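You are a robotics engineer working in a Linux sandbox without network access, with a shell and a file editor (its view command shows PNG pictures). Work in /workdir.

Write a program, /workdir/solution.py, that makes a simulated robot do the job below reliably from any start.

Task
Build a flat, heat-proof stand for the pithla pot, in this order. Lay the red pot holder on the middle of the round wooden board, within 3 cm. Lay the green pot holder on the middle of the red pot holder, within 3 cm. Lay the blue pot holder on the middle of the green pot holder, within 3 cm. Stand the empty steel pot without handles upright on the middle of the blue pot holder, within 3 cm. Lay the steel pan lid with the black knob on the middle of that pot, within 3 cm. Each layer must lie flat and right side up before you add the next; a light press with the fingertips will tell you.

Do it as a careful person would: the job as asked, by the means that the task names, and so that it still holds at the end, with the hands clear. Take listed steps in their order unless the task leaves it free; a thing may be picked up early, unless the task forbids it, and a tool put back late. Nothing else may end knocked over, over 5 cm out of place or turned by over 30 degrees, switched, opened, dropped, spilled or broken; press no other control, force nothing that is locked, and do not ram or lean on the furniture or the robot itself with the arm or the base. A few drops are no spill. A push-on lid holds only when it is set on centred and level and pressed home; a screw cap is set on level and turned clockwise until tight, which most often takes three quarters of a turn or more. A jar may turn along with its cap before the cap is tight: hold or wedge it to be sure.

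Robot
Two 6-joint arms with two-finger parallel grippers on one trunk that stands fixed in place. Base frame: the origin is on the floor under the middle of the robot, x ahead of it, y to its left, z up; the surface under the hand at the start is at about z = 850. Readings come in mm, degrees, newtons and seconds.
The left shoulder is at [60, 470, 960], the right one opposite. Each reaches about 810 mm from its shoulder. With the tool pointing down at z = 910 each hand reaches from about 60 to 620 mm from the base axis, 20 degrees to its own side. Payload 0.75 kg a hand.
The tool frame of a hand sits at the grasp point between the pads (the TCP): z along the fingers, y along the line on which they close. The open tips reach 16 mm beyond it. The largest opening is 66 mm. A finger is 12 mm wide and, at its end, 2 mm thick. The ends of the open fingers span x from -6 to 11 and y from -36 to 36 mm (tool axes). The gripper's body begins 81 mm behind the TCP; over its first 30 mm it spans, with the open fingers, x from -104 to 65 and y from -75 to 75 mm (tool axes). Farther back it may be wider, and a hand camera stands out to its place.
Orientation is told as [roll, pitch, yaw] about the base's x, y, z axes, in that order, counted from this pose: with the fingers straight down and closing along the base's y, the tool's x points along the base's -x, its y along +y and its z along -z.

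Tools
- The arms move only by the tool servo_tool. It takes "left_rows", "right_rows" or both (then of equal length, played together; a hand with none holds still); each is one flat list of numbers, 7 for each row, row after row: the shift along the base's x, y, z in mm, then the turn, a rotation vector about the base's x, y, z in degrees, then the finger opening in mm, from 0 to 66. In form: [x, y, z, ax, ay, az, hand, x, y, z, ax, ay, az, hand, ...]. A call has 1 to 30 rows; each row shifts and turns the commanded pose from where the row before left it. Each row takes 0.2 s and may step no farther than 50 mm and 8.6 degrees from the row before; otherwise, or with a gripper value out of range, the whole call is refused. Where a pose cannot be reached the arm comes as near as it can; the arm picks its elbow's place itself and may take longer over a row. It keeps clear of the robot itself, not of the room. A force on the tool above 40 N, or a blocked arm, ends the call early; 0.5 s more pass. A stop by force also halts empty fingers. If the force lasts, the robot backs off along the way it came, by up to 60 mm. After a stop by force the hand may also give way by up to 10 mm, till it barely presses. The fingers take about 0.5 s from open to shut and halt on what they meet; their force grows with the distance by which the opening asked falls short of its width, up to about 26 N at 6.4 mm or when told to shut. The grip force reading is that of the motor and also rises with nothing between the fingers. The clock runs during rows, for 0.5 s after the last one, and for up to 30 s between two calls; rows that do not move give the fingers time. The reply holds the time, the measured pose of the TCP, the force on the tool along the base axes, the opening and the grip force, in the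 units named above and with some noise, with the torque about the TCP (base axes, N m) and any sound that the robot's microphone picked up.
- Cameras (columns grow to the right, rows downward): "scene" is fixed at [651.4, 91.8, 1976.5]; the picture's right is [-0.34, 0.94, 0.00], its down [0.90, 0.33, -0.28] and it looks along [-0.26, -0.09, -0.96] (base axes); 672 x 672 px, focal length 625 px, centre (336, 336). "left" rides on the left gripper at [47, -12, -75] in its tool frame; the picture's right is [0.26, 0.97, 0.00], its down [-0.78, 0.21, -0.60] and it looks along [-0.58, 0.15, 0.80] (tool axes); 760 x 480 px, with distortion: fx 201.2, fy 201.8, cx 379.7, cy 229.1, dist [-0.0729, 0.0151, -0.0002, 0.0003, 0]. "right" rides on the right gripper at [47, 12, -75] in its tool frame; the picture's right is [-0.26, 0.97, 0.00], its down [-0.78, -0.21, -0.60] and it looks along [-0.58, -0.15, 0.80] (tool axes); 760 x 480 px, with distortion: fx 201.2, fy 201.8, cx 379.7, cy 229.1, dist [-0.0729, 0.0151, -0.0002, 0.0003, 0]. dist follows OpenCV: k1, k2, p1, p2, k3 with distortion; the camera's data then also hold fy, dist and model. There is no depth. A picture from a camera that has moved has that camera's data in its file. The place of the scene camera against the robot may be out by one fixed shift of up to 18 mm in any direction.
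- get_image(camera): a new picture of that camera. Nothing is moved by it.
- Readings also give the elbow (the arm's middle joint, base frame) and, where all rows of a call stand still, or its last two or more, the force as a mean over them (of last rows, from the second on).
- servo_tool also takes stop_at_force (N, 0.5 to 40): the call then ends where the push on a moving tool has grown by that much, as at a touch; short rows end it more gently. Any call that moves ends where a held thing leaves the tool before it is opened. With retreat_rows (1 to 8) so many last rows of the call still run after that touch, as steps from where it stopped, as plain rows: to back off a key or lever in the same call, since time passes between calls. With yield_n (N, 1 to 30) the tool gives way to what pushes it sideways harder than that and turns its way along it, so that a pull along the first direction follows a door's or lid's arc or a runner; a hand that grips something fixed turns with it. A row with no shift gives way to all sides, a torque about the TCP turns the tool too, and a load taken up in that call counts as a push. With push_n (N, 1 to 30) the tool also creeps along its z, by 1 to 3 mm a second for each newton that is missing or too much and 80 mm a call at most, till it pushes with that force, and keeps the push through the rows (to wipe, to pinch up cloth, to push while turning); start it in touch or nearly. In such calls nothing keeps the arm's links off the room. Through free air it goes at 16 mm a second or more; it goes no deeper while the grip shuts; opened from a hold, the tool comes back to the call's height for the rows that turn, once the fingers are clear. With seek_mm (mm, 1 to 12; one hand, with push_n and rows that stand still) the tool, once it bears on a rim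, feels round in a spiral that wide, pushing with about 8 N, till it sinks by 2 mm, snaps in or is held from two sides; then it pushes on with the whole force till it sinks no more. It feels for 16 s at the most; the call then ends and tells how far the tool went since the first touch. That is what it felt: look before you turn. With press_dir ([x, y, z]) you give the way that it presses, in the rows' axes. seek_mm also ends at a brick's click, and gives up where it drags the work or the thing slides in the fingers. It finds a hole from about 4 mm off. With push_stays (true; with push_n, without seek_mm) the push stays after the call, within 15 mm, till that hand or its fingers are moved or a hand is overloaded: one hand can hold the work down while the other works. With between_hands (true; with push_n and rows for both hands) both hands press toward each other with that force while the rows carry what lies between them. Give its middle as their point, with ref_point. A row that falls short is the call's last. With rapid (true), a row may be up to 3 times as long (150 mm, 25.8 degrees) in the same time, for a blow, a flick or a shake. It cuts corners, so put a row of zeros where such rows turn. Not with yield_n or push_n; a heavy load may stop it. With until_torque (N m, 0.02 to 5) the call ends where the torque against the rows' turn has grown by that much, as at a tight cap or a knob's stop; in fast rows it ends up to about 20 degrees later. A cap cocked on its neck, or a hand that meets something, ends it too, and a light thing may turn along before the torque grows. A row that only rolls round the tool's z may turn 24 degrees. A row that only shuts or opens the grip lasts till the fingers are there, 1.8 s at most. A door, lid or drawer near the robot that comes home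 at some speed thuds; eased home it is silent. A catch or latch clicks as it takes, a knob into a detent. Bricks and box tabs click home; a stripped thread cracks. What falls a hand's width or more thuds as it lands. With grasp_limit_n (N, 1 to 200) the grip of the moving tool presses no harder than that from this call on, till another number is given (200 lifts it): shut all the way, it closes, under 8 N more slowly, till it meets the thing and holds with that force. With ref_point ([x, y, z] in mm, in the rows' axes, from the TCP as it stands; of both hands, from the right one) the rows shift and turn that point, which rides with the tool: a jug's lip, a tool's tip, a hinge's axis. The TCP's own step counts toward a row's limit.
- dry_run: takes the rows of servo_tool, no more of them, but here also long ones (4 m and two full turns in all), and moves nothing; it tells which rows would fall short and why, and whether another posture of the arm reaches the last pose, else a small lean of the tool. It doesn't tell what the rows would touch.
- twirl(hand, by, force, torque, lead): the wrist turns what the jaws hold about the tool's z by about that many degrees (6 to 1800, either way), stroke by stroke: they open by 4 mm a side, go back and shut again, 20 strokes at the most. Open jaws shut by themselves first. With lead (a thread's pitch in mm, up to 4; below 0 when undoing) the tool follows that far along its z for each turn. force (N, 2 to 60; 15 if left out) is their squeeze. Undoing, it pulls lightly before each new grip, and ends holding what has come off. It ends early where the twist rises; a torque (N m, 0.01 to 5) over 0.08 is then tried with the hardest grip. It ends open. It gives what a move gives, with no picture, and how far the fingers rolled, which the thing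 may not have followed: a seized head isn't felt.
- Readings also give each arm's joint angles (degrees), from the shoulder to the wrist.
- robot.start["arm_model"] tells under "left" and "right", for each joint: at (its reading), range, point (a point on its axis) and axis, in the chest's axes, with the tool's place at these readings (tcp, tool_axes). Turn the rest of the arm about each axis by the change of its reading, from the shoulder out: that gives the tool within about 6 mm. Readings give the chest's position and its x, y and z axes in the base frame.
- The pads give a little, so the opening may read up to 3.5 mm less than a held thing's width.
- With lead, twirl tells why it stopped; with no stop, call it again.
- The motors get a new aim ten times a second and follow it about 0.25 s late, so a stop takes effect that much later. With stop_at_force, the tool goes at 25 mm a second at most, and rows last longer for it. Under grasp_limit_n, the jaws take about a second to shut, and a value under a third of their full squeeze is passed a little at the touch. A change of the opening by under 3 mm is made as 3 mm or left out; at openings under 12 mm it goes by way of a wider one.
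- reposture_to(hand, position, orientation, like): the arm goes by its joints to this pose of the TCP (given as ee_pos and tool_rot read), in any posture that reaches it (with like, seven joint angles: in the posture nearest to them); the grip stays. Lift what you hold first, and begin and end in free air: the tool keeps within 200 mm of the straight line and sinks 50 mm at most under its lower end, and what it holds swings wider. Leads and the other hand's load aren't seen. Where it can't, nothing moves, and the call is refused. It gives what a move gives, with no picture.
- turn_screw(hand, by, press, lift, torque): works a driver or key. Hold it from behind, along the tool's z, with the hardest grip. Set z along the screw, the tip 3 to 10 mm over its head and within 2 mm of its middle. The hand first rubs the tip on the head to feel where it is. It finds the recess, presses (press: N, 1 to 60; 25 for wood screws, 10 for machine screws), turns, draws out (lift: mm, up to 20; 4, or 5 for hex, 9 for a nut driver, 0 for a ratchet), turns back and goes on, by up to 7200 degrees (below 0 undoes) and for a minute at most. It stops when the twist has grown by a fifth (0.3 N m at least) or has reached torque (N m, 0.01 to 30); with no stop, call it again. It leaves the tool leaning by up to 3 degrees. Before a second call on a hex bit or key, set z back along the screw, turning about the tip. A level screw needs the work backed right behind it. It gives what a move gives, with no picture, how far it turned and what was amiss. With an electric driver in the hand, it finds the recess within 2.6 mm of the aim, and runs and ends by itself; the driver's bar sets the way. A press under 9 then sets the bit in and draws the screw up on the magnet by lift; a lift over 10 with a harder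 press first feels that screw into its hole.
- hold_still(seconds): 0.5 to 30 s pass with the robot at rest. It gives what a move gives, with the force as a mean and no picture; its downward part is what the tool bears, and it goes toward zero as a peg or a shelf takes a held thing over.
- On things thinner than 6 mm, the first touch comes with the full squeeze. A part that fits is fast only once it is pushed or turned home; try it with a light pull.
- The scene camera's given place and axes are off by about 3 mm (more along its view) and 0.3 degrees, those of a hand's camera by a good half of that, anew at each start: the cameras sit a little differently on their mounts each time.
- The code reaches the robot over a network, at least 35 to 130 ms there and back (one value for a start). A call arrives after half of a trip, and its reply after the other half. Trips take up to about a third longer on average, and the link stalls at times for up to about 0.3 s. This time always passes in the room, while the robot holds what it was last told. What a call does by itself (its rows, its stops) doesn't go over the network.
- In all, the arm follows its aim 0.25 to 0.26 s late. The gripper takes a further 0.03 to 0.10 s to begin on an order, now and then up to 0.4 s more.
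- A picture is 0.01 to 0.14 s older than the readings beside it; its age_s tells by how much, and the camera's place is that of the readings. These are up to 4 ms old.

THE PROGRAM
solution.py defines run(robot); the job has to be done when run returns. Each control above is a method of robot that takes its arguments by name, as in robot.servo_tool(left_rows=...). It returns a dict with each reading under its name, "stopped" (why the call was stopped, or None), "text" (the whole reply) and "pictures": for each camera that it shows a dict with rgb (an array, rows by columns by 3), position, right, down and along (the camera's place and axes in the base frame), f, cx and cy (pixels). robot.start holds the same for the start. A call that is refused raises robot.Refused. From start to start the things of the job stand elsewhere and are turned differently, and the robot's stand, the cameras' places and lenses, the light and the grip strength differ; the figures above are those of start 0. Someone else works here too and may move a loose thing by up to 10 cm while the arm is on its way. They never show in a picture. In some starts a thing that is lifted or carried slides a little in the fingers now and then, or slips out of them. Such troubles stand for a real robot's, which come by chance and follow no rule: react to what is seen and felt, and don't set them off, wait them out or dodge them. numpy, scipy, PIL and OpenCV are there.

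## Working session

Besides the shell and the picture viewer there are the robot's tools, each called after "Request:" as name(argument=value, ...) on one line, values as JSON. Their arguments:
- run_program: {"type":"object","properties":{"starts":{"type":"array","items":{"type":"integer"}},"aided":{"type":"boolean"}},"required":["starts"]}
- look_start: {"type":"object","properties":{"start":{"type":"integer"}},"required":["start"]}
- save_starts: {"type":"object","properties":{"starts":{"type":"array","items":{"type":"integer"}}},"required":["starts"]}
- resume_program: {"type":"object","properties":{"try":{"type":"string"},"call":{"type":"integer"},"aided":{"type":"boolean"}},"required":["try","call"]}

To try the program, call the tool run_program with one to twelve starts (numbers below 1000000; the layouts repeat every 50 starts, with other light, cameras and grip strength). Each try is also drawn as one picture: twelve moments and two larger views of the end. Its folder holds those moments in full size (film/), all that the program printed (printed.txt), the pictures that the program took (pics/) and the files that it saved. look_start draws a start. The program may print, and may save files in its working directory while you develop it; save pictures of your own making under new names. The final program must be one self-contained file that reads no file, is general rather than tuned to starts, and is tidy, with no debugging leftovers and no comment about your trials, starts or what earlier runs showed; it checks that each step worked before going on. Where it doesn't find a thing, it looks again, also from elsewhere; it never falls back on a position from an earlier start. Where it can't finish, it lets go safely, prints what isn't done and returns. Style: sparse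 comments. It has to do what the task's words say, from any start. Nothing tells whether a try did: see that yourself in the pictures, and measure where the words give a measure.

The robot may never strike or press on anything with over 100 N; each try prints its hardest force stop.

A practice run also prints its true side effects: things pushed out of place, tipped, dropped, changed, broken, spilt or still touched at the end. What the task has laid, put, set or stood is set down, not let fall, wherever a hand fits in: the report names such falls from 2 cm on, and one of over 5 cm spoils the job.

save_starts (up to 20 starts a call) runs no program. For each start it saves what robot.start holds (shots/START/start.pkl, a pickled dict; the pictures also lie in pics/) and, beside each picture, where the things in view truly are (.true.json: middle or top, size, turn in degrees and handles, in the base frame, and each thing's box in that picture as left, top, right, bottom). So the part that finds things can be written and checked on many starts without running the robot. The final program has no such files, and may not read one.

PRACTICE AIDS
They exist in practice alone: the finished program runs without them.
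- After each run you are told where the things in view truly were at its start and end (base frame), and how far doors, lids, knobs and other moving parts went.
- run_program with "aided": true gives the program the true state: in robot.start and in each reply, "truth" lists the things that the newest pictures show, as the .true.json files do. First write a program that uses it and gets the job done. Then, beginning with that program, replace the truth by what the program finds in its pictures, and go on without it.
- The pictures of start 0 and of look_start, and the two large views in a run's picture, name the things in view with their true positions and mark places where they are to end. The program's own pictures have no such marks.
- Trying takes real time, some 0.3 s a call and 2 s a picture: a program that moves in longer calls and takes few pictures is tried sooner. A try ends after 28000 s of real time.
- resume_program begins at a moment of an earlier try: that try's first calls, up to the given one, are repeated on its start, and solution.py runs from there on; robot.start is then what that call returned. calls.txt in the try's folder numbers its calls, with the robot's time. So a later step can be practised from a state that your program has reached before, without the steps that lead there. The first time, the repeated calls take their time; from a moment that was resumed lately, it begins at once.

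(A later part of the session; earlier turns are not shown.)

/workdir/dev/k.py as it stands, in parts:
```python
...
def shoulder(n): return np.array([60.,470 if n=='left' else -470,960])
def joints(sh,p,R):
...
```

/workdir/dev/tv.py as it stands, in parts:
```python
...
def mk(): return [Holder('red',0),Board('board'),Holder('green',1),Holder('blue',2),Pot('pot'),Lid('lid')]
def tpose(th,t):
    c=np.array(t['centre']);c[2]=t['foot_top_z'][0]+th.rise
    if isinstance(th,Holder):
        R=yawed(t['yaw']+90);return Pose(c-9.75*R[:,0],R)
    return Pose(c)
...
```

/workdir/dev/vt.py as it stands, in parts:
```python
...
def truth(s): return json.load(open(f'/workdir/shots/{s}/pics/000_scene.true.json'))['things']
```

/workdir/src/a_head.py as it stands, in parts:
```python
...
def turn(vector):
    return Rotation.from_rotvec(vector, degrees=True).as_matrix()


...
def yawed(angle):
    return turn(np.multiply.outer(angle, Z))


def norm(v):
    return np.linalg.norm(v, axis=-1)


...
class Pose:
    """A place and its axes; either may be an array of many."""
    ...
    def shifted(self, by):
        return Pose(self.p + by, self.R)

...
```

View /workdir/pics/a.png

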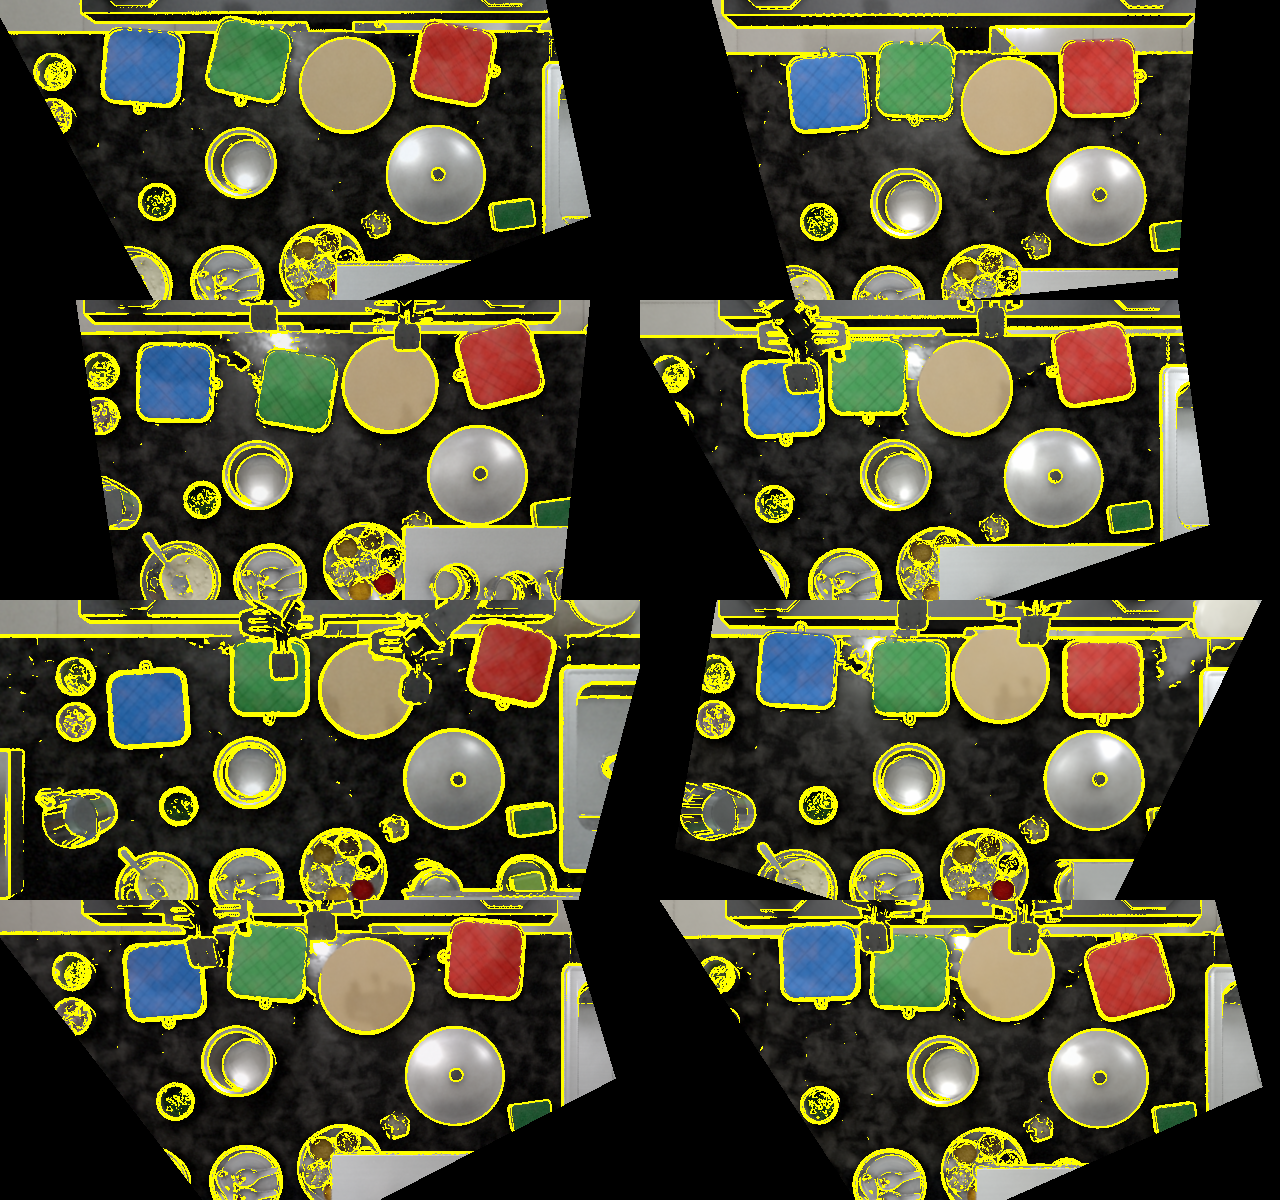

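```bash
cd /workdir && ls -R src dev | head -60 && cat src/a_head.py && cat src/b_vision.py
```

```text
dev:
base.py
c1.py
c2.py
c3.py
c4.py
c5.py
c6.py
c7.py
e1.py
e2.py
e3.py
e4.py
k.py
mont.py
th.py
tv.py
vt.py

src:
a_head.py
b_vision.py
"""Stack three pot holders, a pot and its lid on the round board.

The scene camera finds the things, a hand's camera guides each grip. A pot holder is pinched by
its loop, the pot by its rim, the lid by its knob. What one grip cannot bring to the stack is set
down on free counter on the way and taken anew. Units: mm, degrees, newtons.
"""
from dataclasses import dataclass, field

import cv2
import numpy as np
from scipy import ndimage
from scipy.spatial.transform import Rotation

X, Y, Z = np.eye(3)
COUNTER = 850.0

HOLDER_HALF, HOLDER_CORNER, HOLDER_THICK = 91.0, 34.0, 12.0
LOOP_HALF, LOOP_END, LOOP_CORD = 11.2, 113.5, 2.45
BOARD_RADIUS, BOARD_THICK = 115.0, 22.0
POT_RADIUS, POT_MOUTH, POT_HEIGHT = 79.0, 66.0, 88.0
LID_RADIUS, LID_HEIGHT, LID_SINK = 121.0, 39.0, 12.0

TIP, PAD_X = 16.0, (-6.0, 11.0)
WIDE = 66.0


def turn(vector):
    return Rotation.from_rotvec(vector, degrees=True).as_matrix()


def turn_of(matrix):
    return Rotation.from_matrix(matrix).as_rotvec(degrees=True)


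def yawed(angle):
    return turn(np.multiply.outer(angle, Z))


def norm(v):
    return np.linalg.norm(v, axis=-1)


def heading(v):
    return np.degrees(np.arctan2(v[..., 1], v[..., 0]))


def circle(radius, z=0.0, count=48):
    a = np.arange(count) * 2 * np.pi / count
    return np.stack([radius * np.cos(a), radius * np.sin(a), np.full(count, z)], axis=1)


def grid(*axes):
    return np.stack(np.meshgrid(*axes, indexing="ij"), axis=-1)


@dataclass
class Pose:
    """A place and its axes; either may be an array of many."""
    p: np.ndarray
    R: np.ndarray = field(default_factory=lambda: np.eye(3))

    def __matmul__(self, other):
        return Pose(self.p + (self.R @ other.p[..., None])[..., 0], self.R @ other.R)

    def inverse(self):
        return Pose(-self.p @ self.R, self.R.T)

    def points(self, local):
        return self.p[..., None, :] + local @ np.swapaxes(self.R, -1, -2)

    def shifted(self, by):
        return Pose(self.p + by, self.R)

    @property
    def yaw(self):
        return float(heading(self.R[:, 0]))

    @property
    def lean(self):
        """The rotation vector that takes the vertical to this pose's z."""
        axis = np.cross(Z, self.R[:, 2])
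        return axis / max(norm(axis), 1e-9) * np.degrees(np.arccos(np.clip(self.R[2, 2], -1, 1)))

    def levelled(self):
        return Pose(self.p, turn(-self.lean) @ self.R)


# ---------------------------------------------------------------- seeing

class View:
    """One picture and the camera that took it."""

    def __init__(self, picture, shift=0.0):
        self.rgb = cv2.GaussianBlur(np.asarray(picture["rgb"], np.float32), (0, 0), 0.8)
        self.grey = self.rgb.min(axis=2)
        self.eye = np.asarray(picture["position"], float) + shift
        self.axes = np.array([picture[k] for k in ("right", "down", "along")], float)
        self.focal = np.array([picture["f"], picture.get("fy", picture["f"])])
        self.centre = np.array([picture["cx"], picture["cy"]])
        self.dist = np.array(picture.get("dist", np.zeros(5)), float)
        self.clear = np.zeros(self.grey.shape, np.uint8)
        self.clear[3:-3, 3:-3] = 1

    def hide_fingers(self, tool, opening):
        finger = np.array([(-8, -2, 17), (12, -2, 17), (-8, 4, 17), (12, 4, 17), (29, 2, -42),
                           (29, 26, -42), (-28, 0, -50), (-28, 26, -50), (24, 36, -68)])
        for side in (1, -1):
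            corners = tool.points((finger + Y * opening / 2) * [1, side, 1])
            cv2.fillConvexPoly(self.clear, cv2.convexHull(self.pixels(corners).astype(np.int32)), 0)
        self.clear = cv2.erode(self.clear, np.ones((5, 5)))
        self.clear[int(0.8 * len(self.clear)):] = 0

    def pixels(self, points):
        seen = (points - self.eye) @ self.axes.T
        flat = seen[..., :2] / np.maximum(seen[..., 2:], 1.0)
        r2 = np.minimum(flat[..., :1] ** 2 + flat[..., 1:] ** 2, 9.0)
        gain = 1 + r2 * (self.dist[0] + r2 * (self.dist[1] + r2 * self.dist[4]))
        return np.clip(self.centre + self.focal * flat * gain, -5000, 5000)

    def rays(self, pixels):
        flat = ((pixels - self.centre) / self.focal)[:, None]
        flat = cv2.undistortPointsIter(flat, np.eye(3), self.dist, None, None, (3, 40, 1e-6))[:, 0]
        rays = np.c_[flat, np.ones(len(flat))] @ self.axes
        return rays / norm(rays)[:, None]

    def sample(self, image, points, order=1):
        """The image's values at these points of the room; NaN where they are not in view."""
        at = np.moveaxis(self.pixels(points), -1, 0)[::-1]
        image = np.where(self.clear > 0, image, np.nan)
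        return ndimage.map_coordinates(image, at, order=order, cval=np.nan)

    def at_height(self, pose, z):
        """The pose slid along its line of sight to the height z."""
        return Pose(self.eye + (pose.p - self.eye) * (z - self.eye[2]) / (pose.p[2] - self.eye[2]), pose.R)


FROM_ABOVE = np.array([50, 50, 12, 0.3, 0.3, 30])
FROM_HAND = np.array([30, 30, 15, 6, 6, 15])


def fit(view, misses, pixels, pose, slack, scales, bleed=0.0):
    """Move a pose till the rays through the outline's pixels graze the thing.

    slack: how far it may be expected to shift and turn. scales: the tolerance of each round, in
    pixels. bleed: by about how many pixels blur widens the outline.
    Returns the pose and where the rays that agree with it cross the thing's own plane.
    """
    rays = view.rays(pixels)

    def moved(x):
        return Pose(pose.p + x[:3], turn(x[3:6]) @ pose.R)

    def residuals(x):
        trial = moved(x)
        eye, along = (view.eye - trial.p) @ trial.R, rays @ trial.R
        dip = np.minimum(along[:, 2], -0.05)
        slope = along[:, :2] / dip[:, None]
        hits = eye[:2] - slope * eye[2]
        return misses(hits, slope) * view.focal[0] * -dip / max(eye[2], 10.0) - bleed - x[6], hits

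    x, stiffness = np.zeros(7), 1 / np.square([*slack, 0.1 + 0.5 * bleed])
    for scale in np.repeat(scales, 5):
        r = residuals(x)[0]
        J = np.stack([residuals(x + d)[0] - r for d in 0.05 * np.eye(7)], axis=1) / 0.05
        w = 0.3 / scale ** 2 / (1 + (r / scale) ** 2) ** 2
        x -= np.linalg.solve(J.T @ (J * w[:, None]) + np.diag(stiffness), J.T @ (w * r) + stiffness * x)
    r, hits = residuals(x)
    return moved(x), hits[np.abs(r) < 1.5]


def coverage(hits):
    """The share of the way round on which an outline was seen."""
    return np.count_nonzero(np.bincount((heading(hits) % 360 // 10).astype(int)) > 1) / 36


def edge_miss(beyond, normal, slope, rounding=0.0, half_height=0.0):
    """How far rays pass outside an upright, rounded edge."""
    skew = (slope * normal).sum(axis=1)
    return (beyond + rounding - half_height * np.abs(skew)) / np.hypot(1, skew) - rounding


def outward(v):
    length = norm(v)
    return length, v / np.maximum(length, 1e-9)[:, None]


class Thing:
    """pose: where it was last seen, z up. rise: from its foot to the pose's origin."""
    is_round = True
    sink = 0.0

    def __init__(self, name):
        self.name, self.pose = name, None

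    @property
    def top(self):
        return self.pose.p[2] - self.rise + self.height

    def middle(self, pose):
        return pose.p[:2]

    def distance(self, pose, points):
        """From the outline to these points, seen from above; below 0 inside."""
        return norm(points[..., :2] - pose.p[..., :2]) - self.radius

    def search(self, view, places):
        """The likeliest of these places, as a pose."""
        return Pose(places[np.argmax(self.likeness(view, Pose(places)))])


class Coloured(Thing):
    FACE = np.vstack([circle(r, count=n) for r, n in ((20, 6), (50, 14), (80, 22))])

    def likeness(self, view, poses):
        tint = view.sample(self.tint(view.rgb), poses.points(self.FACE), order=0)
        return np.clip(np.nan_to_num(tint), 0, self.full_tint).mean(axis=-1)

    def outline(self, view, guess):
        """The pixels that bound the patch of this colour."""
        tint, spots = self.tint(view.rgb), guess.points(self.FACE)
        face = view.sample(tint, spots)
        coloured = face > 0.4 * self.full_tint
        if coloured.sum() < 4:
            return np.empty((0, 2))
        level = self.edge_level * np.median(face[coloured])
        labels, _ = ndimage.label((tint > level) & (view.clear > 0))
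        met = view.sample(labels, spots[coloured], order=0)
        patch = cv2.dilate(np.isin(labels, met[met > 0]).astype(np.uint8), np.ones((3, 3)))
        fine = cv2.resize(tint * patch, None, fx=3, fy=3) > level
        contours, _ = cv2.findContours(fine.astype(np.uint8), cv2.RETR_LIST, cv2.CHAIN_APPROX_NONE)
        pixels = (np.vstack(contours)[::4, 0] + 0.5) / 3 - 0.5
        column, row = np.round(pixels).astype(int).T
        return pixels[cv2.erode(view.clear, np.ones((5, 5)))[row, column] > 0]


class Board(Coloured):
    radius, height, rise = BOARD_RADIUS, BOARD_THICK, BOARD_THICK / 2
    full_tint, edge_level, bleed = 15.0, 0.35, 0.5

    def tint(self, rgb):
        return rgb[..., :2].min(axis=2) - 1.15 * rgb[..., 2]

    def misses(self, hits, slope):
        length, normal = outward(hits)
        return edge_miss(length - self.radius, normal, slope, 2.0, self.rise - 2)

    def refine(self, view, guess, slack):
        pixels = self.outline(view, guess)
        if len(pixels) < 40:
            return None
        pose, hits = fit(view, self.misses, pixels, guess, slack, (8, 3, 1), self.bleed)
        return pose if coverage(hits) > 0.4 else None


class Holder(Coloured):
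    """The origin is the middle of the square; x points to the loop."""
    is_round = False
    radius, height, rise = 115.0, HOLDER_THICK, HOLDER_THICK / 2
    full_tint, edge_level, bleed = 35.0, 0.2, 0.8
    CORD = np.array([(98, 9, 0), (103, 9, 0), (108, 6, 0), (111, 0, 0), (108, -6, 0), (103, -9, 0), (98, -9, 0)])

    def __init__(self, name, channel):
        super().__init__(name)
        self.channel = channel

    def middle(self, pose):
        """Half way between the square's middle and that of the whole with its loop."""
        return pose.p[:2] + pose.R[:2, 0] * (LOOP_END - HOLDER_HALF) / 4

    def distance(self, pose, points):
        local = (points - pose.p) @ pose.R
        past = np.abs(local[..., :2]) - (HOLDER_HALF - HOLDER_CORNER)
        square = norm(np.maximum(past, 0)) + np.minimum(past.max(axis=-1), 0) - HOLDER_CORNER
        return np.minimum(square, norm(local[..., :2] - [LOOP_END - LOOP_HALF, 0]) - LOOP_HALF)

    def tint(self, rgb):
        return rgb[..., self.channel] - 1.15 * np.delete(rgb, self.channel, axis=2).max(axis=2)

    def square_misses(self, hits, slope):
        past = np.abs(hits) - (HOLDER_HALF - HOLDER_CORNER)
        length, normal = outward(np.maximum(past, 0))
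        beyond = length + np.minimum(past.max(axis=1), 0) - HOLDER_CORNER
        return edge_miss(beyond, normal * np.sign(hits), slope, 1.5)

    def misses(self, hits, slope):
        spine = np.clip(hits[:, :1], HOLDER_HALF - 10, LOOP_END - LOOP_HALF) * [1, 0]
        length, normal = outward(hits - spine)
        loop = edge_miss(np.abs(length - LOOP_HALF + LOOP_CORD) - LOOP_CORD, normal, slope, LOOP_CORD)
        return np.minimum(self.square_misses(hits, slope), loop)

    def search(self, view, places):
        guess = super().search(view, places)
        pixels = self.outline(view, guess)
        if len(pixels) < 40:
            return guess
        fits = [fit(view, self.square_misses, pixels, Pose(guess.p, yawed(a)), FROM_ABOVE, (8, 3, 1), self.bleed)
                for a in (0, 30, 60)]
        square = max(fits, key=lambda f: len(f[1]))[0]
        sides = square @ Pose(np.zeros(3), yawed(np.arange(4) * 90))
        return Pose(square.p, sides.R[np.argmax(self.loop_contrast(view, sides))])

    def loop_contrast(self, view, poses):
        chroma = 1.5 * view.rgb[..., self.channel] - 0.5 * view.rgb.sum(axis=2)
        on, left, right = (view.sample(chroma, poses.points(self.CORD + Y * y)) for y in (0, 26, -26))
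        return np.nan_to_num(on - np.fmax(left, right)).mean(axis=-1)

    def refine(self, view, guess, slack):
        pixels = self.outline(view, guess)
        if len(pixels) < 40:
            return None
        pose, hits = fit(view, self.misses, pixels, guess, slack, (20, 8, 3, 1), self.bleed)
        return pose if coverage(hits) > 0.3 and len(hits) > 0.4 * len(pixels) else None


class Steel(Thing):
    """A bright thing with circular edges: (radius, 1 where it is brighter inside, else -1)."""

    def contrast(self, view, poses, bright, dark):
        bright, dark = (view.sample(view.grey, poses.points(p), order=0) for p in (bright, dark))
        return np.nan_to_num(np.clip((bright - dark) / (bright + dark + 20), -0.2, 0.2)).mean(axis=-1)

    def misses(self, hits, slope):
        length, normal = outward(hits)
        radii = np.array([radius for radius, _ in self.edges])
        nearest = radii[np.argmin(np.abs(length[:, None] - radii), axis=1)]
        return edge_miss(length - nearest, normal, slope, 0.5)

    def edge_pixels(self, view, pose, width):
        steps, found = np.arange(-width, width + 0.1, 0.5), []
        for radius, sign in self.edges:
            spokes = pose.points(circle(1, count=144) * (radius + steps)[:, None, None])
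            profile = view.sample(view.grey, spokes)
            drop = np.nan_to_num(sign * (profile[:-4] - profile[4:]))
            best = spokes[2:-2][drop.argmax(axis=0), np.arange(144)]
            found.append(view.pixels(best[drop.max(axis=0) > 5]))
        return np.vstack(found)

    def refine(self, view, guess, slack):
        across = np.arange(-36, 37, 4.0)
        heights, leans = ([-12, -6, 0, 6, 12], [-4, 0, 4]) if slack[3] > 1 else ([0], [0])
        places = guess.p + grid(across, across, heights).reshape(-1, 3)
        tries = [Pose(places, turn(lean) @ guess.R) for lean in grid(leans, leans, [0]).reshape(-1, 3)]
        scores = np.array([self.likeness(view, poses) for poses in tries])
        which, where = np.unravel_index(scores.argmax(), scores.shape)
        pose = Pose(places[where], tries[which].R)
        for width in (8, 5, 4):
            pixels = self.edge_pixels(view, pose, width)
            if len(pixels) < 30:
                return None
            pose, hits = fit(view, self.misses, pixels, pose, slack, (width / 2, 1))
        good = coverage(hits) > 0.3 and self.likeness(view, pose) > self.least_likeness
        return pose if good else None


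class Pot(Steel):
    """The origin is the middle of the rim."""
    radius, height, rise = POT_RADIUS, POT_HEIGHT, POT_HEIGHT
    edges, least_likeness = ((POT_RADIUS, 1), (POT_MOUTH, -1)), 0.1

    def likeness(self, view, poses):
        flange = circle((POT_RADIUS + POT_MOUTH) / 2, count=30)
        return sum(self.contrast(view, poses, flange, circle(r, count=30)) for r in (POT_RADIUS + 5, POT_MOUTH - 4))


class Lid(Steel):
    """The origin is the middle of the brim."""
    radius, height, rise, sink = LID_RADIUS, LID_HEIGHT, 1.0, LID_SINK
    edges, least_likeness = ((LID_RADIUS, 1),), 0.06

    def likeness(self, view, poses):
        brim = self.contrast(view, poses, circle(LID_RADIUS - 6, 2, 30), circle(LID_RADIUS + 5, 0, 30))
        knob = self.contrast(view, poses, circle(34, 20, 8), circle(9, LID_HEIGHT - 3, 8))
        return brim + 0.4 * knob
```

```bash
cd /workdir && cat dev/k.py && cat dev/base.py && cat solution.py && cat dev/mont.py dev/vt.py dev/tv.py
```

```text
UPPER,FORE,HAND,CRANK=305.9,300.0,200.0,11.3
def shoulder(n): return np.array([60.,470 if n=='left' else -470,960])
def joints(sh,p,R):
    w=p-HAND*R[...,2]-sh
    head=np.arctan2(w[...,1],w[...,0]);span=np.linalg.norm(w,axis=-1);up=np.arcsin(w[...,2]/span)
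    a=up+np.arccos(np.clip((UPPER**2+span**2-FORE**2)/(2*UPPER*span),-1,1))
    e=up-np.arccos(np.clip((FORE**2+span**2-UPPER**2)/(2*FORE*span),-1,1))
    F=Rot.from_euler('ZY',np.stack([head,-e],-1).reshape(-1,2)).as_matrix().reshape(R.shape)
    M=np.swapaxes(F,-1,-2)@R
    bend=np.arccos(np.clip(M[...,0,2],-1,1));roll=np.arctan2(M[...,1,2],-M[...,2,2]);spin=np.arctan2(M[...,0,1],-M[...,0,0])
    return np.degrees(np.stack([head,a,a-e,roll,bend,spin],-1)),span
import numpy as np, cv2
from scipy.spatial.transform import Rotation as Rot
np.set_printoptions(precision=1,suppress=True,linewidth=150)
R0=np.diag([-1.,1,-1])
def rpy2R(a): return Rot.from_euler('xyz',a,degrees=True).as_matrix()@R0
def R2rpy(R): return Rot.from_matrix(R@R0).as_euler('xyz',degrees=True)
def rv(v): return Rot.from_rotvec(v,degrees=True).as_matrix()
def ori(yaw,tilt=0): return rv([0,0,yaw])@rv([0,-tilt,0])@R0
class Arm:
    def __init__(s,robot,name):
        s.robot=robot;s.n=name;s.upd(robot.start);s.cp=s.p.copy();s.cR=s.R.copy();s.g=66 if s.open>60 else 0
    def upd(s,r):
        s.r=r;n=s.n
        s.p=np.array(r[n+'_ee_pos']);s.R=rpy2R(r[n+'_tool_rot']);s.f=np.array(r[n+'_ft_force']);s.open=r[n+'_opening'];s.q=np.array(r[n+'_joint angles'])
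    def show(s,tag=''):
        r=s.r;n=s.n
        print(f"{tag} t={r['clock']} cmd",s.cp,R2rpy(s.cR),'p',s.p,np.array(r[n+'_tool_rot']),'f',s.f,'tq',r[n+'_ft_torque'],'op',s.open,r[n+'_grasp_force'],'stop',r['stopped'])
    def go(s,p=None,R=None,g=None,step=40,astep=8,still=0,tag='',**kw):
        p=s.cp if p is None else np.array(p,float);R=s.cR if R is None else R
        if g is not None:s.g=g
        d=p-s.cp;w=Rot.from_matrix(R@s.cR.T).as_rotvec(degrees=True)
        n=int(max(1,np.ceil(np.linalg.norm(d)/step),np.ceil(np.linalg.norm(w)/astep)))
        rows=[list(d/n)+list(w/n)+[s.g]]*n+[[0]*6+[s.g]]*still
        for i in range(0,len(rows),30):
            r=s.robot.servo_tool(**{s.n+'_rows':[float(x) for row in rows[i:i+30] for x in row]},**kw)
            s.upd(r)
            if r['stopped']:break
        s.cp=p.copy();s.cR=R.copy()
        s.show(tag)
        if r['stopped']: s.cp=s.p.copy()
        return r
def things(r,name): return [t for t in r['truth'] if name in t['name']] if isinstance(r['truth'],list) else None
def settle(A,p,R=None,n=3,tol=1.2,**kw):
    p=np.array(p,float)
    A.go(p,R,**kw)
    for i in range(n):
        e=p-A.p
        if np.linalg.norm(e)<tol:break
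        A.go(A.cp+e*0.9,tag='  fix')
def tr(r,name):
    for t in r.get('truth',[]):
        if name in t['name']: print('    T',t['name'],t['centre'],'yaw',t.get('yaw'),'tilt',t.get('tilt'),t.get('foot_top_z'))
import numpy as np, cv2
from scipy.spatial.transform import Rotation as Rot
np.set_printoptions(precision=1,suppress=True,linewidth=150)
R0=np.diag([-1.,1,-1])
def rpy2R(a): return Rot.from_euler('xyz',a,degrees=True).as_matrix()@R0
def R2rpy(R): return Rot.from_matrix(R@R0).as_euler('xyz',degrees=True)
def rv(v): return Rot.from_rotvec(v,degrees=True).as_matrix()
def ori(yaw,tilt=0): return rv([0,0,yaw])@rv([0,-tilt,0])@R0
class Arm:
    def __init__(s,robot,name):
        s.robot=robot;s.n=name;s.upd(robot.start);s.cp=s.p.copy();s.cR=s.R.copy();s.g=66 if s.open>60 else 0
    def upd(s,r):
        s.r=r;n=s.n
        s.p=np.array(r[n+'_ee_pos']);s.R=rpy2R(r[n+'_tool_rot']);s.f=np.array(r[n+'_ft_force']);s.open=r[n+'_opening'];s.q=np.array(r[n+'_joint angles'])
    def show(s,tag=''):
        r=s.r;n=s.n
        print(f"{tag} t={r['clock']} cmd",s.cp,R2rpy(s.cR),'p',s.p,np.array(r[n+'_tool_rot']),'f',s.f,'tq',r[n+'_ft_torque'],'op',s.open,r[n+'_grasp_force'],'stop',r['stopped'])
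    def go(s,p=None,R=None,g=None,step=40,astep=8,still=0,tag='',**kw):
        p=s.cp if p is None else np.array(p,float);R=s.cR if R is None else R
        if g is not None:s.g=g
        d=p-s.cp;w=Rot.from_matrix(R@s.cR.T).as_rotvec(degrees=True)
        n=int(max(1,np.ceil(np.linalg.norm(d)/step),np.ceil(np.linalg.norm(w)/astep)))
        rows=[list(d/n)+list(w/n)+[s.g]]*n+[[0]*6+[s.g]]*still
        for i in range(0,len(rows),30):
            r=s.robot.servo_tool(**{s.n+'_rows':[float(x) for row in rows[i:i+30] for x in row]},**kw)
            s.upd(r)
            if r['stopped']:break
        s.cp=p.copy();s.cR=R.copy()
        s.show(tag)
        if r['stopped']: s.cp=s.p.copy()
        return r
def things(r,name): return [t for t in r['truth'] if name in t['name']] if isinstance(r['truth'],list) else None
def settle(A,p,R=None,n=3,tol=1.2,**kw):
    p=np.array(p,float)
    A.go(p,R,**kw)
    for i in range(n):
        e=p-A.p
        if np.linalg.norm(e)<tol:break
        A.go(A.cp+e*0.9,tag='  fix')
def tr(r,name):
    for t in r.get('truth',[]):
        if name in t['name']: print('    T',t['name'],t['centre'],'yaw',t.get('yaw'),'tilt',t.get('tilt'),t.get('foot_top_z'))
UPPER,FORE,HAND,CRANK=305.9,300.0,200.0,11.3
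def shoulder(n): return np.array([60.,470 if n=='left' else -470,960])
def joints(sh,p,R):
    w=p-HAND*R[...,2]-sh
    head=np.arctan2(w[...,1],w[...,0]);span=np.linalg.norm(w,axis=-1);up=np.arcsin(w[...,2]/span)
    a=up+np.arccos(np.clip((UPPER**2+span**2-FORE**2)/(2*UPPER*span),-1,1))
    e=up-np.arccos(np.clip((FORE**2+span**2-UPPER**2)/(2*FORE*span),-1,1))
    F=Rot.from_euler('ZY',np.stack([head,-e],-1).reshape(-1,2)).as_matrix().reshape(R.shape)
    M=np.swapaxes(F,-1,-2)@R
    bend=np.arccos(np.clip(M[...,0,2],-1,1));roll=np.arctan2(M[...,1,2],-M[...,2,2]);spin=np.arctan2(M[...,0,1],-M[...,0,0])
    return np.degrees(np.stack([head,a,a-e,roll,bend,spin],-1)),span
import pickle
LOG=[]
def log(A,tag): LOG.append((A.n,tag,A.cp.copy(),A.cR.copy(),A.p.copy(),A.R.copy(),A.q.copy(),A.f.copy()))
def run(robot):
    L=Arm(robot,'left');R=Arm(robot,'right');Arm.show=lambda s,t='':log(s,t)
    T=robot.start['truth'];rng=np.random.default_rng(1)
    H=[t for t in T if t['name']=='pot holder'];H.sort(key=lambda t:-t['centre'][1])
    pot=[t for t in T if t['name']=='small steel pot'][0];lid=[t for t in T if t['name']=='steel pan lid'][0]
    PICS=[]
    def pic(A,tag,th): PICS.append((tag,th,A.n,A.p.copy(),A.R.copy(),A.open,robot.get_image(camera=A.n)['pictures'][A.n]))
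    def park(A):
        s=1 if A.n=='left' else -1
        A.go(A.cp+[0,0,max(0,1030-A.cp[2])]);via(A,[120,s*250,1050],-s*75,0)
    def via(A,p,yaw,tilt,O=None):
        y0=R2rpy(A.cR)[2];h=lambda p:np.degrees(np.arctan2(*(np.array(p)-shoulder(A.n))[1::-1]));wr=lambda a:(a+180)%360-180
        a=wr(y0-h(A.cp))+h(A.cp);b=wr(yaw-h(p))+h(p)
        A.go((A.cp+np.array(p))/2,ori((a+b)/2),g=66);A.go(p,ori(yaw,tilt) if O is None else O)
    park(L);park(R)
    PICS.append(('scene',T,None,None,None,None,robot.get_image(camera='scene')['pictures']['scene']))
    for k,(t,A) in enumerate(zip(H,(L,R,R))):
        ph=t['yaw']+90;u=np.array([np.cos(np.radians(ph)),np.sin(np.radians(ph)),0]);P=np.array(t['centre'])+u*91;P[2]=866
        for side in (180,0):
            O=ori(ph+side);q,s=joints(shoulder(A.n),P+[0,0,70],O)
            if abs(q[5])>160 or s>598: continue
            via(A,P+[0,0,150],ph+side,0);A.go(P+[0,0,70]);pic(A,f'h{k}',t)
            settle(A,P+[0,0,35],n=1,g=44);pic(A,f'h{k}',t)
            A.go(P+[0,0,150]);break
        for i in range(6): A.go(A.cp+rng.normal(0,5,3),tag='rnd')
    for A in (L,R): park(A)
    c=np.array(pot['centre']);A=R if c[1]<0 else L
    d=(c-shoulder(A.n))*[1,1,0];h=np.degrees(np.arctan2(d[1],d[0]));d/=np.linalg.norm(d)
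    yaw=h+(90 if A is R else -90);O=rv(np.cross([0,0,-1],d)*20)@ori(yaw);P=c-d*66;P[2]=920
    via(A,P+[0,0,110]-d*50,yaw,0,O);A.go(P-O[:,2]*80);pic(A,'pot',pot)
    settle(A,P-O[:,2]*50,n=1);pic(A,'pot',pot)
    PICS.append(('scene',T,None,None,None,None,robot.get_image(camera='scene')['pictures']['scene']))
    settle(A,P,n=2);A.go(g=0,still=3);print('op',A.open);z0=A.cp[2]
    A.go(A.cp+[0,0,60],step=10);pic(A,'potheld',pot);r=robot.get_image(camera='scene');tr(r,'steel pot');print('op',A.open,A.p,R2rpy(A.R),R2rpy(O))
    PICS.append(('sceneheld',r['truth'],None,None,None,None,r['pictures']['scene']))
    for i in range(6): A.go(A.cp+rng.normal(0,5,3),tag='rndload')
    r=robot.get_image(camera='scene');tr(r,'steel pot')
    A.go([*A.cp[:2],z0],step=10);A.go(g=66,still=2);A.go(A.cp-O[:,2]*70);park(A)
    c=np.array(lid['centre']);d=c-shoulder('left');h=np.degrees(np.arctan2(d[1],d[0]));O=ori(h,20);P=c.copy();P[2]=888
    via(L,P-O[:,2]*130,h,20);L.go(P-O[:,2]*80);pic(L,'lid',lid);settle(L,P-O[:,2]*35,n=1);pic(L,'lid',lid)
    pickle.dump((LOG,PICS),open('data.pkl','wb'))
import sys,numpy as np
from PIL import Image,ImageDraw
# usage: mont.py out cols scale gamma files[:x0,y0,x1,y1]...
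out,cols,sc,g=sys.argv[1],int(sys.argv[2]),float(sys.argv[3]),float(sys.argv[4])
ims=[]
for a in sys.argv[5:]:
    p,_,b=a.partition(':')
    im=Image.open(p).convert('RGB')
    if b: im=im.crop(tuple(map(int,b.split(','))))
    im=im.resize((int(im.width*sc),int(im.height*sc)),Image.LANCZOS)
    im=Image.fromarray(((np.asarray(im)/255.)**g*255).astype('uint8'))
    ImageDraw.Draw(im).text((3,3),p.split('/')[-1] if len(p.split('/'))<3 else p.split('/')[-3]+' '+p.split('/')[-1],fill=(255,255,0))
    ims.append(im)
w=max(i.width for i in ims);h=max(i.height for i in ims)
W=Image.new('RGB',(w*cols,h*((len(ims)+cols-1)//cols)))
for i,im in enumerate(ims): W.paste(im,(w*(i%cols),h*(i//cols)))
W.save(out)
import json,glob,numpy as np,cv2
from PIL import Image
def load(p):
    c=json.load(open(p[:-4]+'.json'))
    c={k:(np.array(v) if isinstance(v,list) else v) for k,v in c.items()}
    c['rgb']=np.asarray(Image.open(p).convert('RGB'));return c
def truth(s): return json.load(open(f'/workdir/shots/{s}/pics/000_scene.true.json'))['things']
from vt import *
import time,pickle,sys
exec(open('/workdir/src/a_head.py').read()+open('/workdir/src/b_vision.py').read())
np.set_printoptions(precision=1,suppress=True,linewidth=170)
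def mk(): return [Holder('red',0),Board('board'),Holder('green',1),Holder('blue',2),Pot('pot'),Lid('lid')]
def tpose(th,t):
    c=np.array(t['centre']);c[2]=t['foot_top_z'][0]+th.rise
    if isinstance(th,Holder):
        R=yawed(t['yaw']+90);return Pose(c-9.75*R[:,0],R)
    return Pose(c)
if __name__=='__main__':
  for s in range(40):
    v=View(load(f'/workdir/shots/{s}/pics/000_scene.png'));out=[];E=[];t0=time.time()
    for th,t in zip(mk(),truth(s)):
        st=5 if isinstance(th,Steel) else 15
        g=th.search(v,grid(np.arange(180.,830,st),np.arange(-720.,720,st),[850+th.rise]).reshape(-1,3))
        p=th.refine(v,g,FROM_ABOVE);T=tpose(th,t)
        if p is None: out.append(f'{th.name} NONE');continue
        dz=p.p[2]-T.p[2];p=v.at_height(p,T.p[2]);e=p.p[:2]-T.p[:2];E.append(e)
        x=f'{e[0]:4.0f},{e[1]:3.0f},{dz:3.0f}'
        if isinstance(th,Holder):
            c=np.sort(th.loop_contrast(v,p@Pose(np.zeros(3),yawed(np.arange(4)*90))))
            x+=f' y{(p.yaw-T.yaw+180)%360-180:3.0f} c{c[-1]:3.0f}/{c[-2]:2.0f}'
        if isinstance(th,Steel): x+=f' l{th.likeness(v,p):.2f}'
        out.append(x)
    print(s,'|'.join(out),f'{time.time()-t0:.1f}s')
```

View /workdir/start0/pics/000_scene.png

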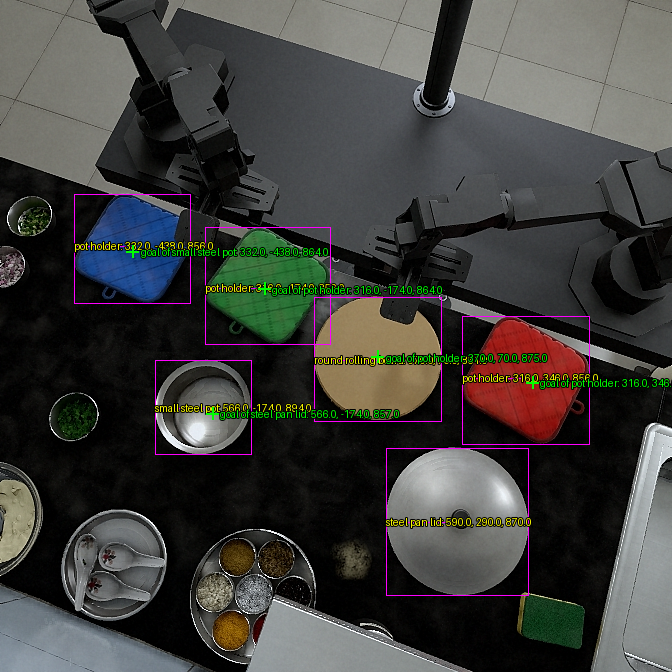

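```bash
cd /workdir/dev && cat > r1.py <<'E'
from tv import *
from scipy.spatial.transform import Rotation as Rot
exec(open('k.py').read())
def ok(n,T,mx=588):
    q,s=joints(shoulder(n),T.p,T.R);return (s<mx)&(s>190)&(abs(q[...,5])<160)&(q[...,4]<122),s
D=np.diag([-1.,1,-1])
for s in range(40):
    T=truth(s);th=mk();P=[tpose(a,b) for a,b in zip(th,T)]
    out=f'{s:2d} b={P[1].p[:2]} '
    for i in (0,2,3):
        o=''
        for n in ('left','right'):
            best=None
            for lean in (0,10,-10,20,-20,30,-30,40,-40):
                for side in (0,180):
                    g=P[i]@Pose(np.array([105.,0,11]),turn([0,lean,0])@yawed(side)@D)
                    if ok(n,g)[0] and ok(n,g.shifted(Z*50),598)[0] and best is None: best=(lean,side)
            if best: o+=f'{n[0]}{best[0]}{"o" if best[1] else ""} '
        out+=f'| {o:10s}'
    out+=f'| pot {P[4].p[:2]} '+' '.join(f'{norm(P[4].p[:2]-shoulder(n)[:2]):.0f}' for n in ('left','right'))+f' lid {norm(P[5].p[:2]-shoulder("left")[:2]):.0f} stack '+' '.join(f'{norm(P[1].p[:2]-shoulder(n)[:2]):.0f}' for n in ('left','right'))
    print(out)
E
python3 r1.py
```

```text
 0 b=[370.  70.] | l0        | r0        | r0        | pot [ 566. -174.] 819 586 lid 560 stack 506 623
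 1 b=[370. 170.] | l0        | r0        | r0        | pot [ 602. -148.] 822 630 lid 536 stack 431 711
 2 b=[370.  70.] | l0        | r0        | r0        | pot [ 598. -125.] 802 639 lid 560 stack 506 623
 3 b=[370. 220.] | l0        | l0 r0     | r0        | pot [617.  96.] 671 794 lid 531 stack 398 756
 4 b=[370. 120.] | l0        | r0        | r0        | pot [ 639. -176.] 868 649 lid 546 stack 468 666
 5 b=[370. 120.] | l0        | r0        | r0o       | pot [ 623. -179.] 859 634 lid 546 stack 468 666
 6 b=[370. 120.] | l0        | r0        | r0        | pot [605. -55.] 757 685 lid 546 stack 468 666
 7 b=[370. 120.] | l0        | r0        | r0        | pot [ 626. -157.] 845 647 lid 546 stack 468 666
 8 b=[420. 120.] | l0        | l30 r0    | r0        | pot [ 646. -166.] 865 660 lid 594 stack 502 691
 9 b=[420. 120.] | l0        | r0        | r0        | pot [ 665. -120.] 845 699 lid 594 stack 502 691
10 b=[370.  20.] | l0        | r0        | r0        | pot [ 593. -135.] 806 630 lid 578 stack 546 580
11 b=[370. 170.] | l0        | r0        | r0        | pot [ 560. -135.] 785 602 lid 573 stack 431 711
12 b=[370. 120.] | l0        | r0        | r0o       | pot [ 571. -163.] 814 596 lid 546 stack 468 666
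13 b=[370. 120.] | l0        | l0 r0     | r0        | pot [583. -79.] 758 653 lid 546 stack 468 666
14 b=[420. 120.] | l0        | r0        | r0        | pot [ 617. -186.] 861 625 lid 594 stack 502 691
15 b=[370. 120.] | l0o       | l10 r0    | r0        | pot [ 602. -116.] 798 647 lid 546 stack 468 666
16 b=[369. 127.] | l0o       | r0        | r0        | pot [ 708. -156.] 901 720 lid 594 stack 462 672
17 b=[370. 120.] | l0        | r0        | r0        | pot [ 554. -198.] 831 564 lid 546 stack 468 666
18 b=[318. 176.] | l0        | r0        | r0        | pot [557. -77.] 739 634 lid 536 stack 391 696
19 b=[370.  70.] | l0        | r0        | r0        | pot [ 602. -121.] 802 645 lid 560 stack 506 623
20 b=[333. 103.] | l0        | r0        | r0        | pot [ 595. -122.] 798 638 lid 546 stack 457 635
21 b=[370.  70.] | l0        | r0        | r0        | pot [599. -67.] 761 673 lid 560 stack 506 623
22 b=[370. 120.] | l0        | r0        | r0        | pot [ 598. -130.] 806 636 lid 546 stack 468 666
23 b=[370.  70.] | l0        | r0        | r0        | pot [ 593. -190.] 848 602 lid 560 stack 506 623
24 b=[370. 120.] | l0        | r0        | r0        | pot [ 570. -182.] 828 586 lid 546 stack 468 666
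25 b=[331. 207.] | l0        | r0        | r0        | pot [ 599. -125.] 803 640 lid 579 stack 378 729
26 b=[370.  70.] | l0        | r0        | r0        | pot [ 570. -189.] 833 582 lid 560 stack 506 623
27 b=[370.  70.] | l0        | r0        | r0        | pot [ 592. -179.] 839 606 lid 560 stack 506 623
28 b=[370.  70.] | l0o       | r0        | r0        | pot [ 546. -145.] 784 585 lid 560 stack 506 623
29 b=[370. 170.] | l0        | r0        | r0        | pot [ 564. -103.] 763 623 lid 536 stack 431 711
30 b=[370. 170.] | l0        | l30 r0    | r0        | pot [ 605. -115.] 800 650 lid 536 stack 431 711
31 b=[370. 170.] | l0o       | r0        | r0        | pot [598. -44.] 744 686 lid 536 stack 431 711
32 b=[370.  70.] | l0        | r0        | r0o       | pot [ 631. -188.] 871 637 lid 560 stack 506 623
33 b=[370. 170.] | l0        | r0        | r0        | pot [ 592. -126.] 799 634 lid 536 stack 431 711
34 b=[370. 120.] | l0        | r0        | r0        | pot [ 564. -171.] 815 586 lid 546 stack 468 666
35 b=[370. 120.] | l0        | r0        | r0        | pot [611. -48.] 756 694 lid 546 stack 468 666
36 b=[370.  20.] | l0        | r0        | r0        | pot [ 613. -128.] 815 650 lid 578 stack 546 580
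37 b=[331. 112.] | l0        | r0        | r0        | pot [577. -28.] 718 680 lid 546 stack 449 642
38 b=[370. 120.] | l0        | r0        | r0        | pot [ 647. -159.] 860 664 lid 546 stack 468 666
39 b=[370. 170.] | l0        | r0        | r0        | pot [599. -45.] 745 686 lid 536 stack 431 711
```

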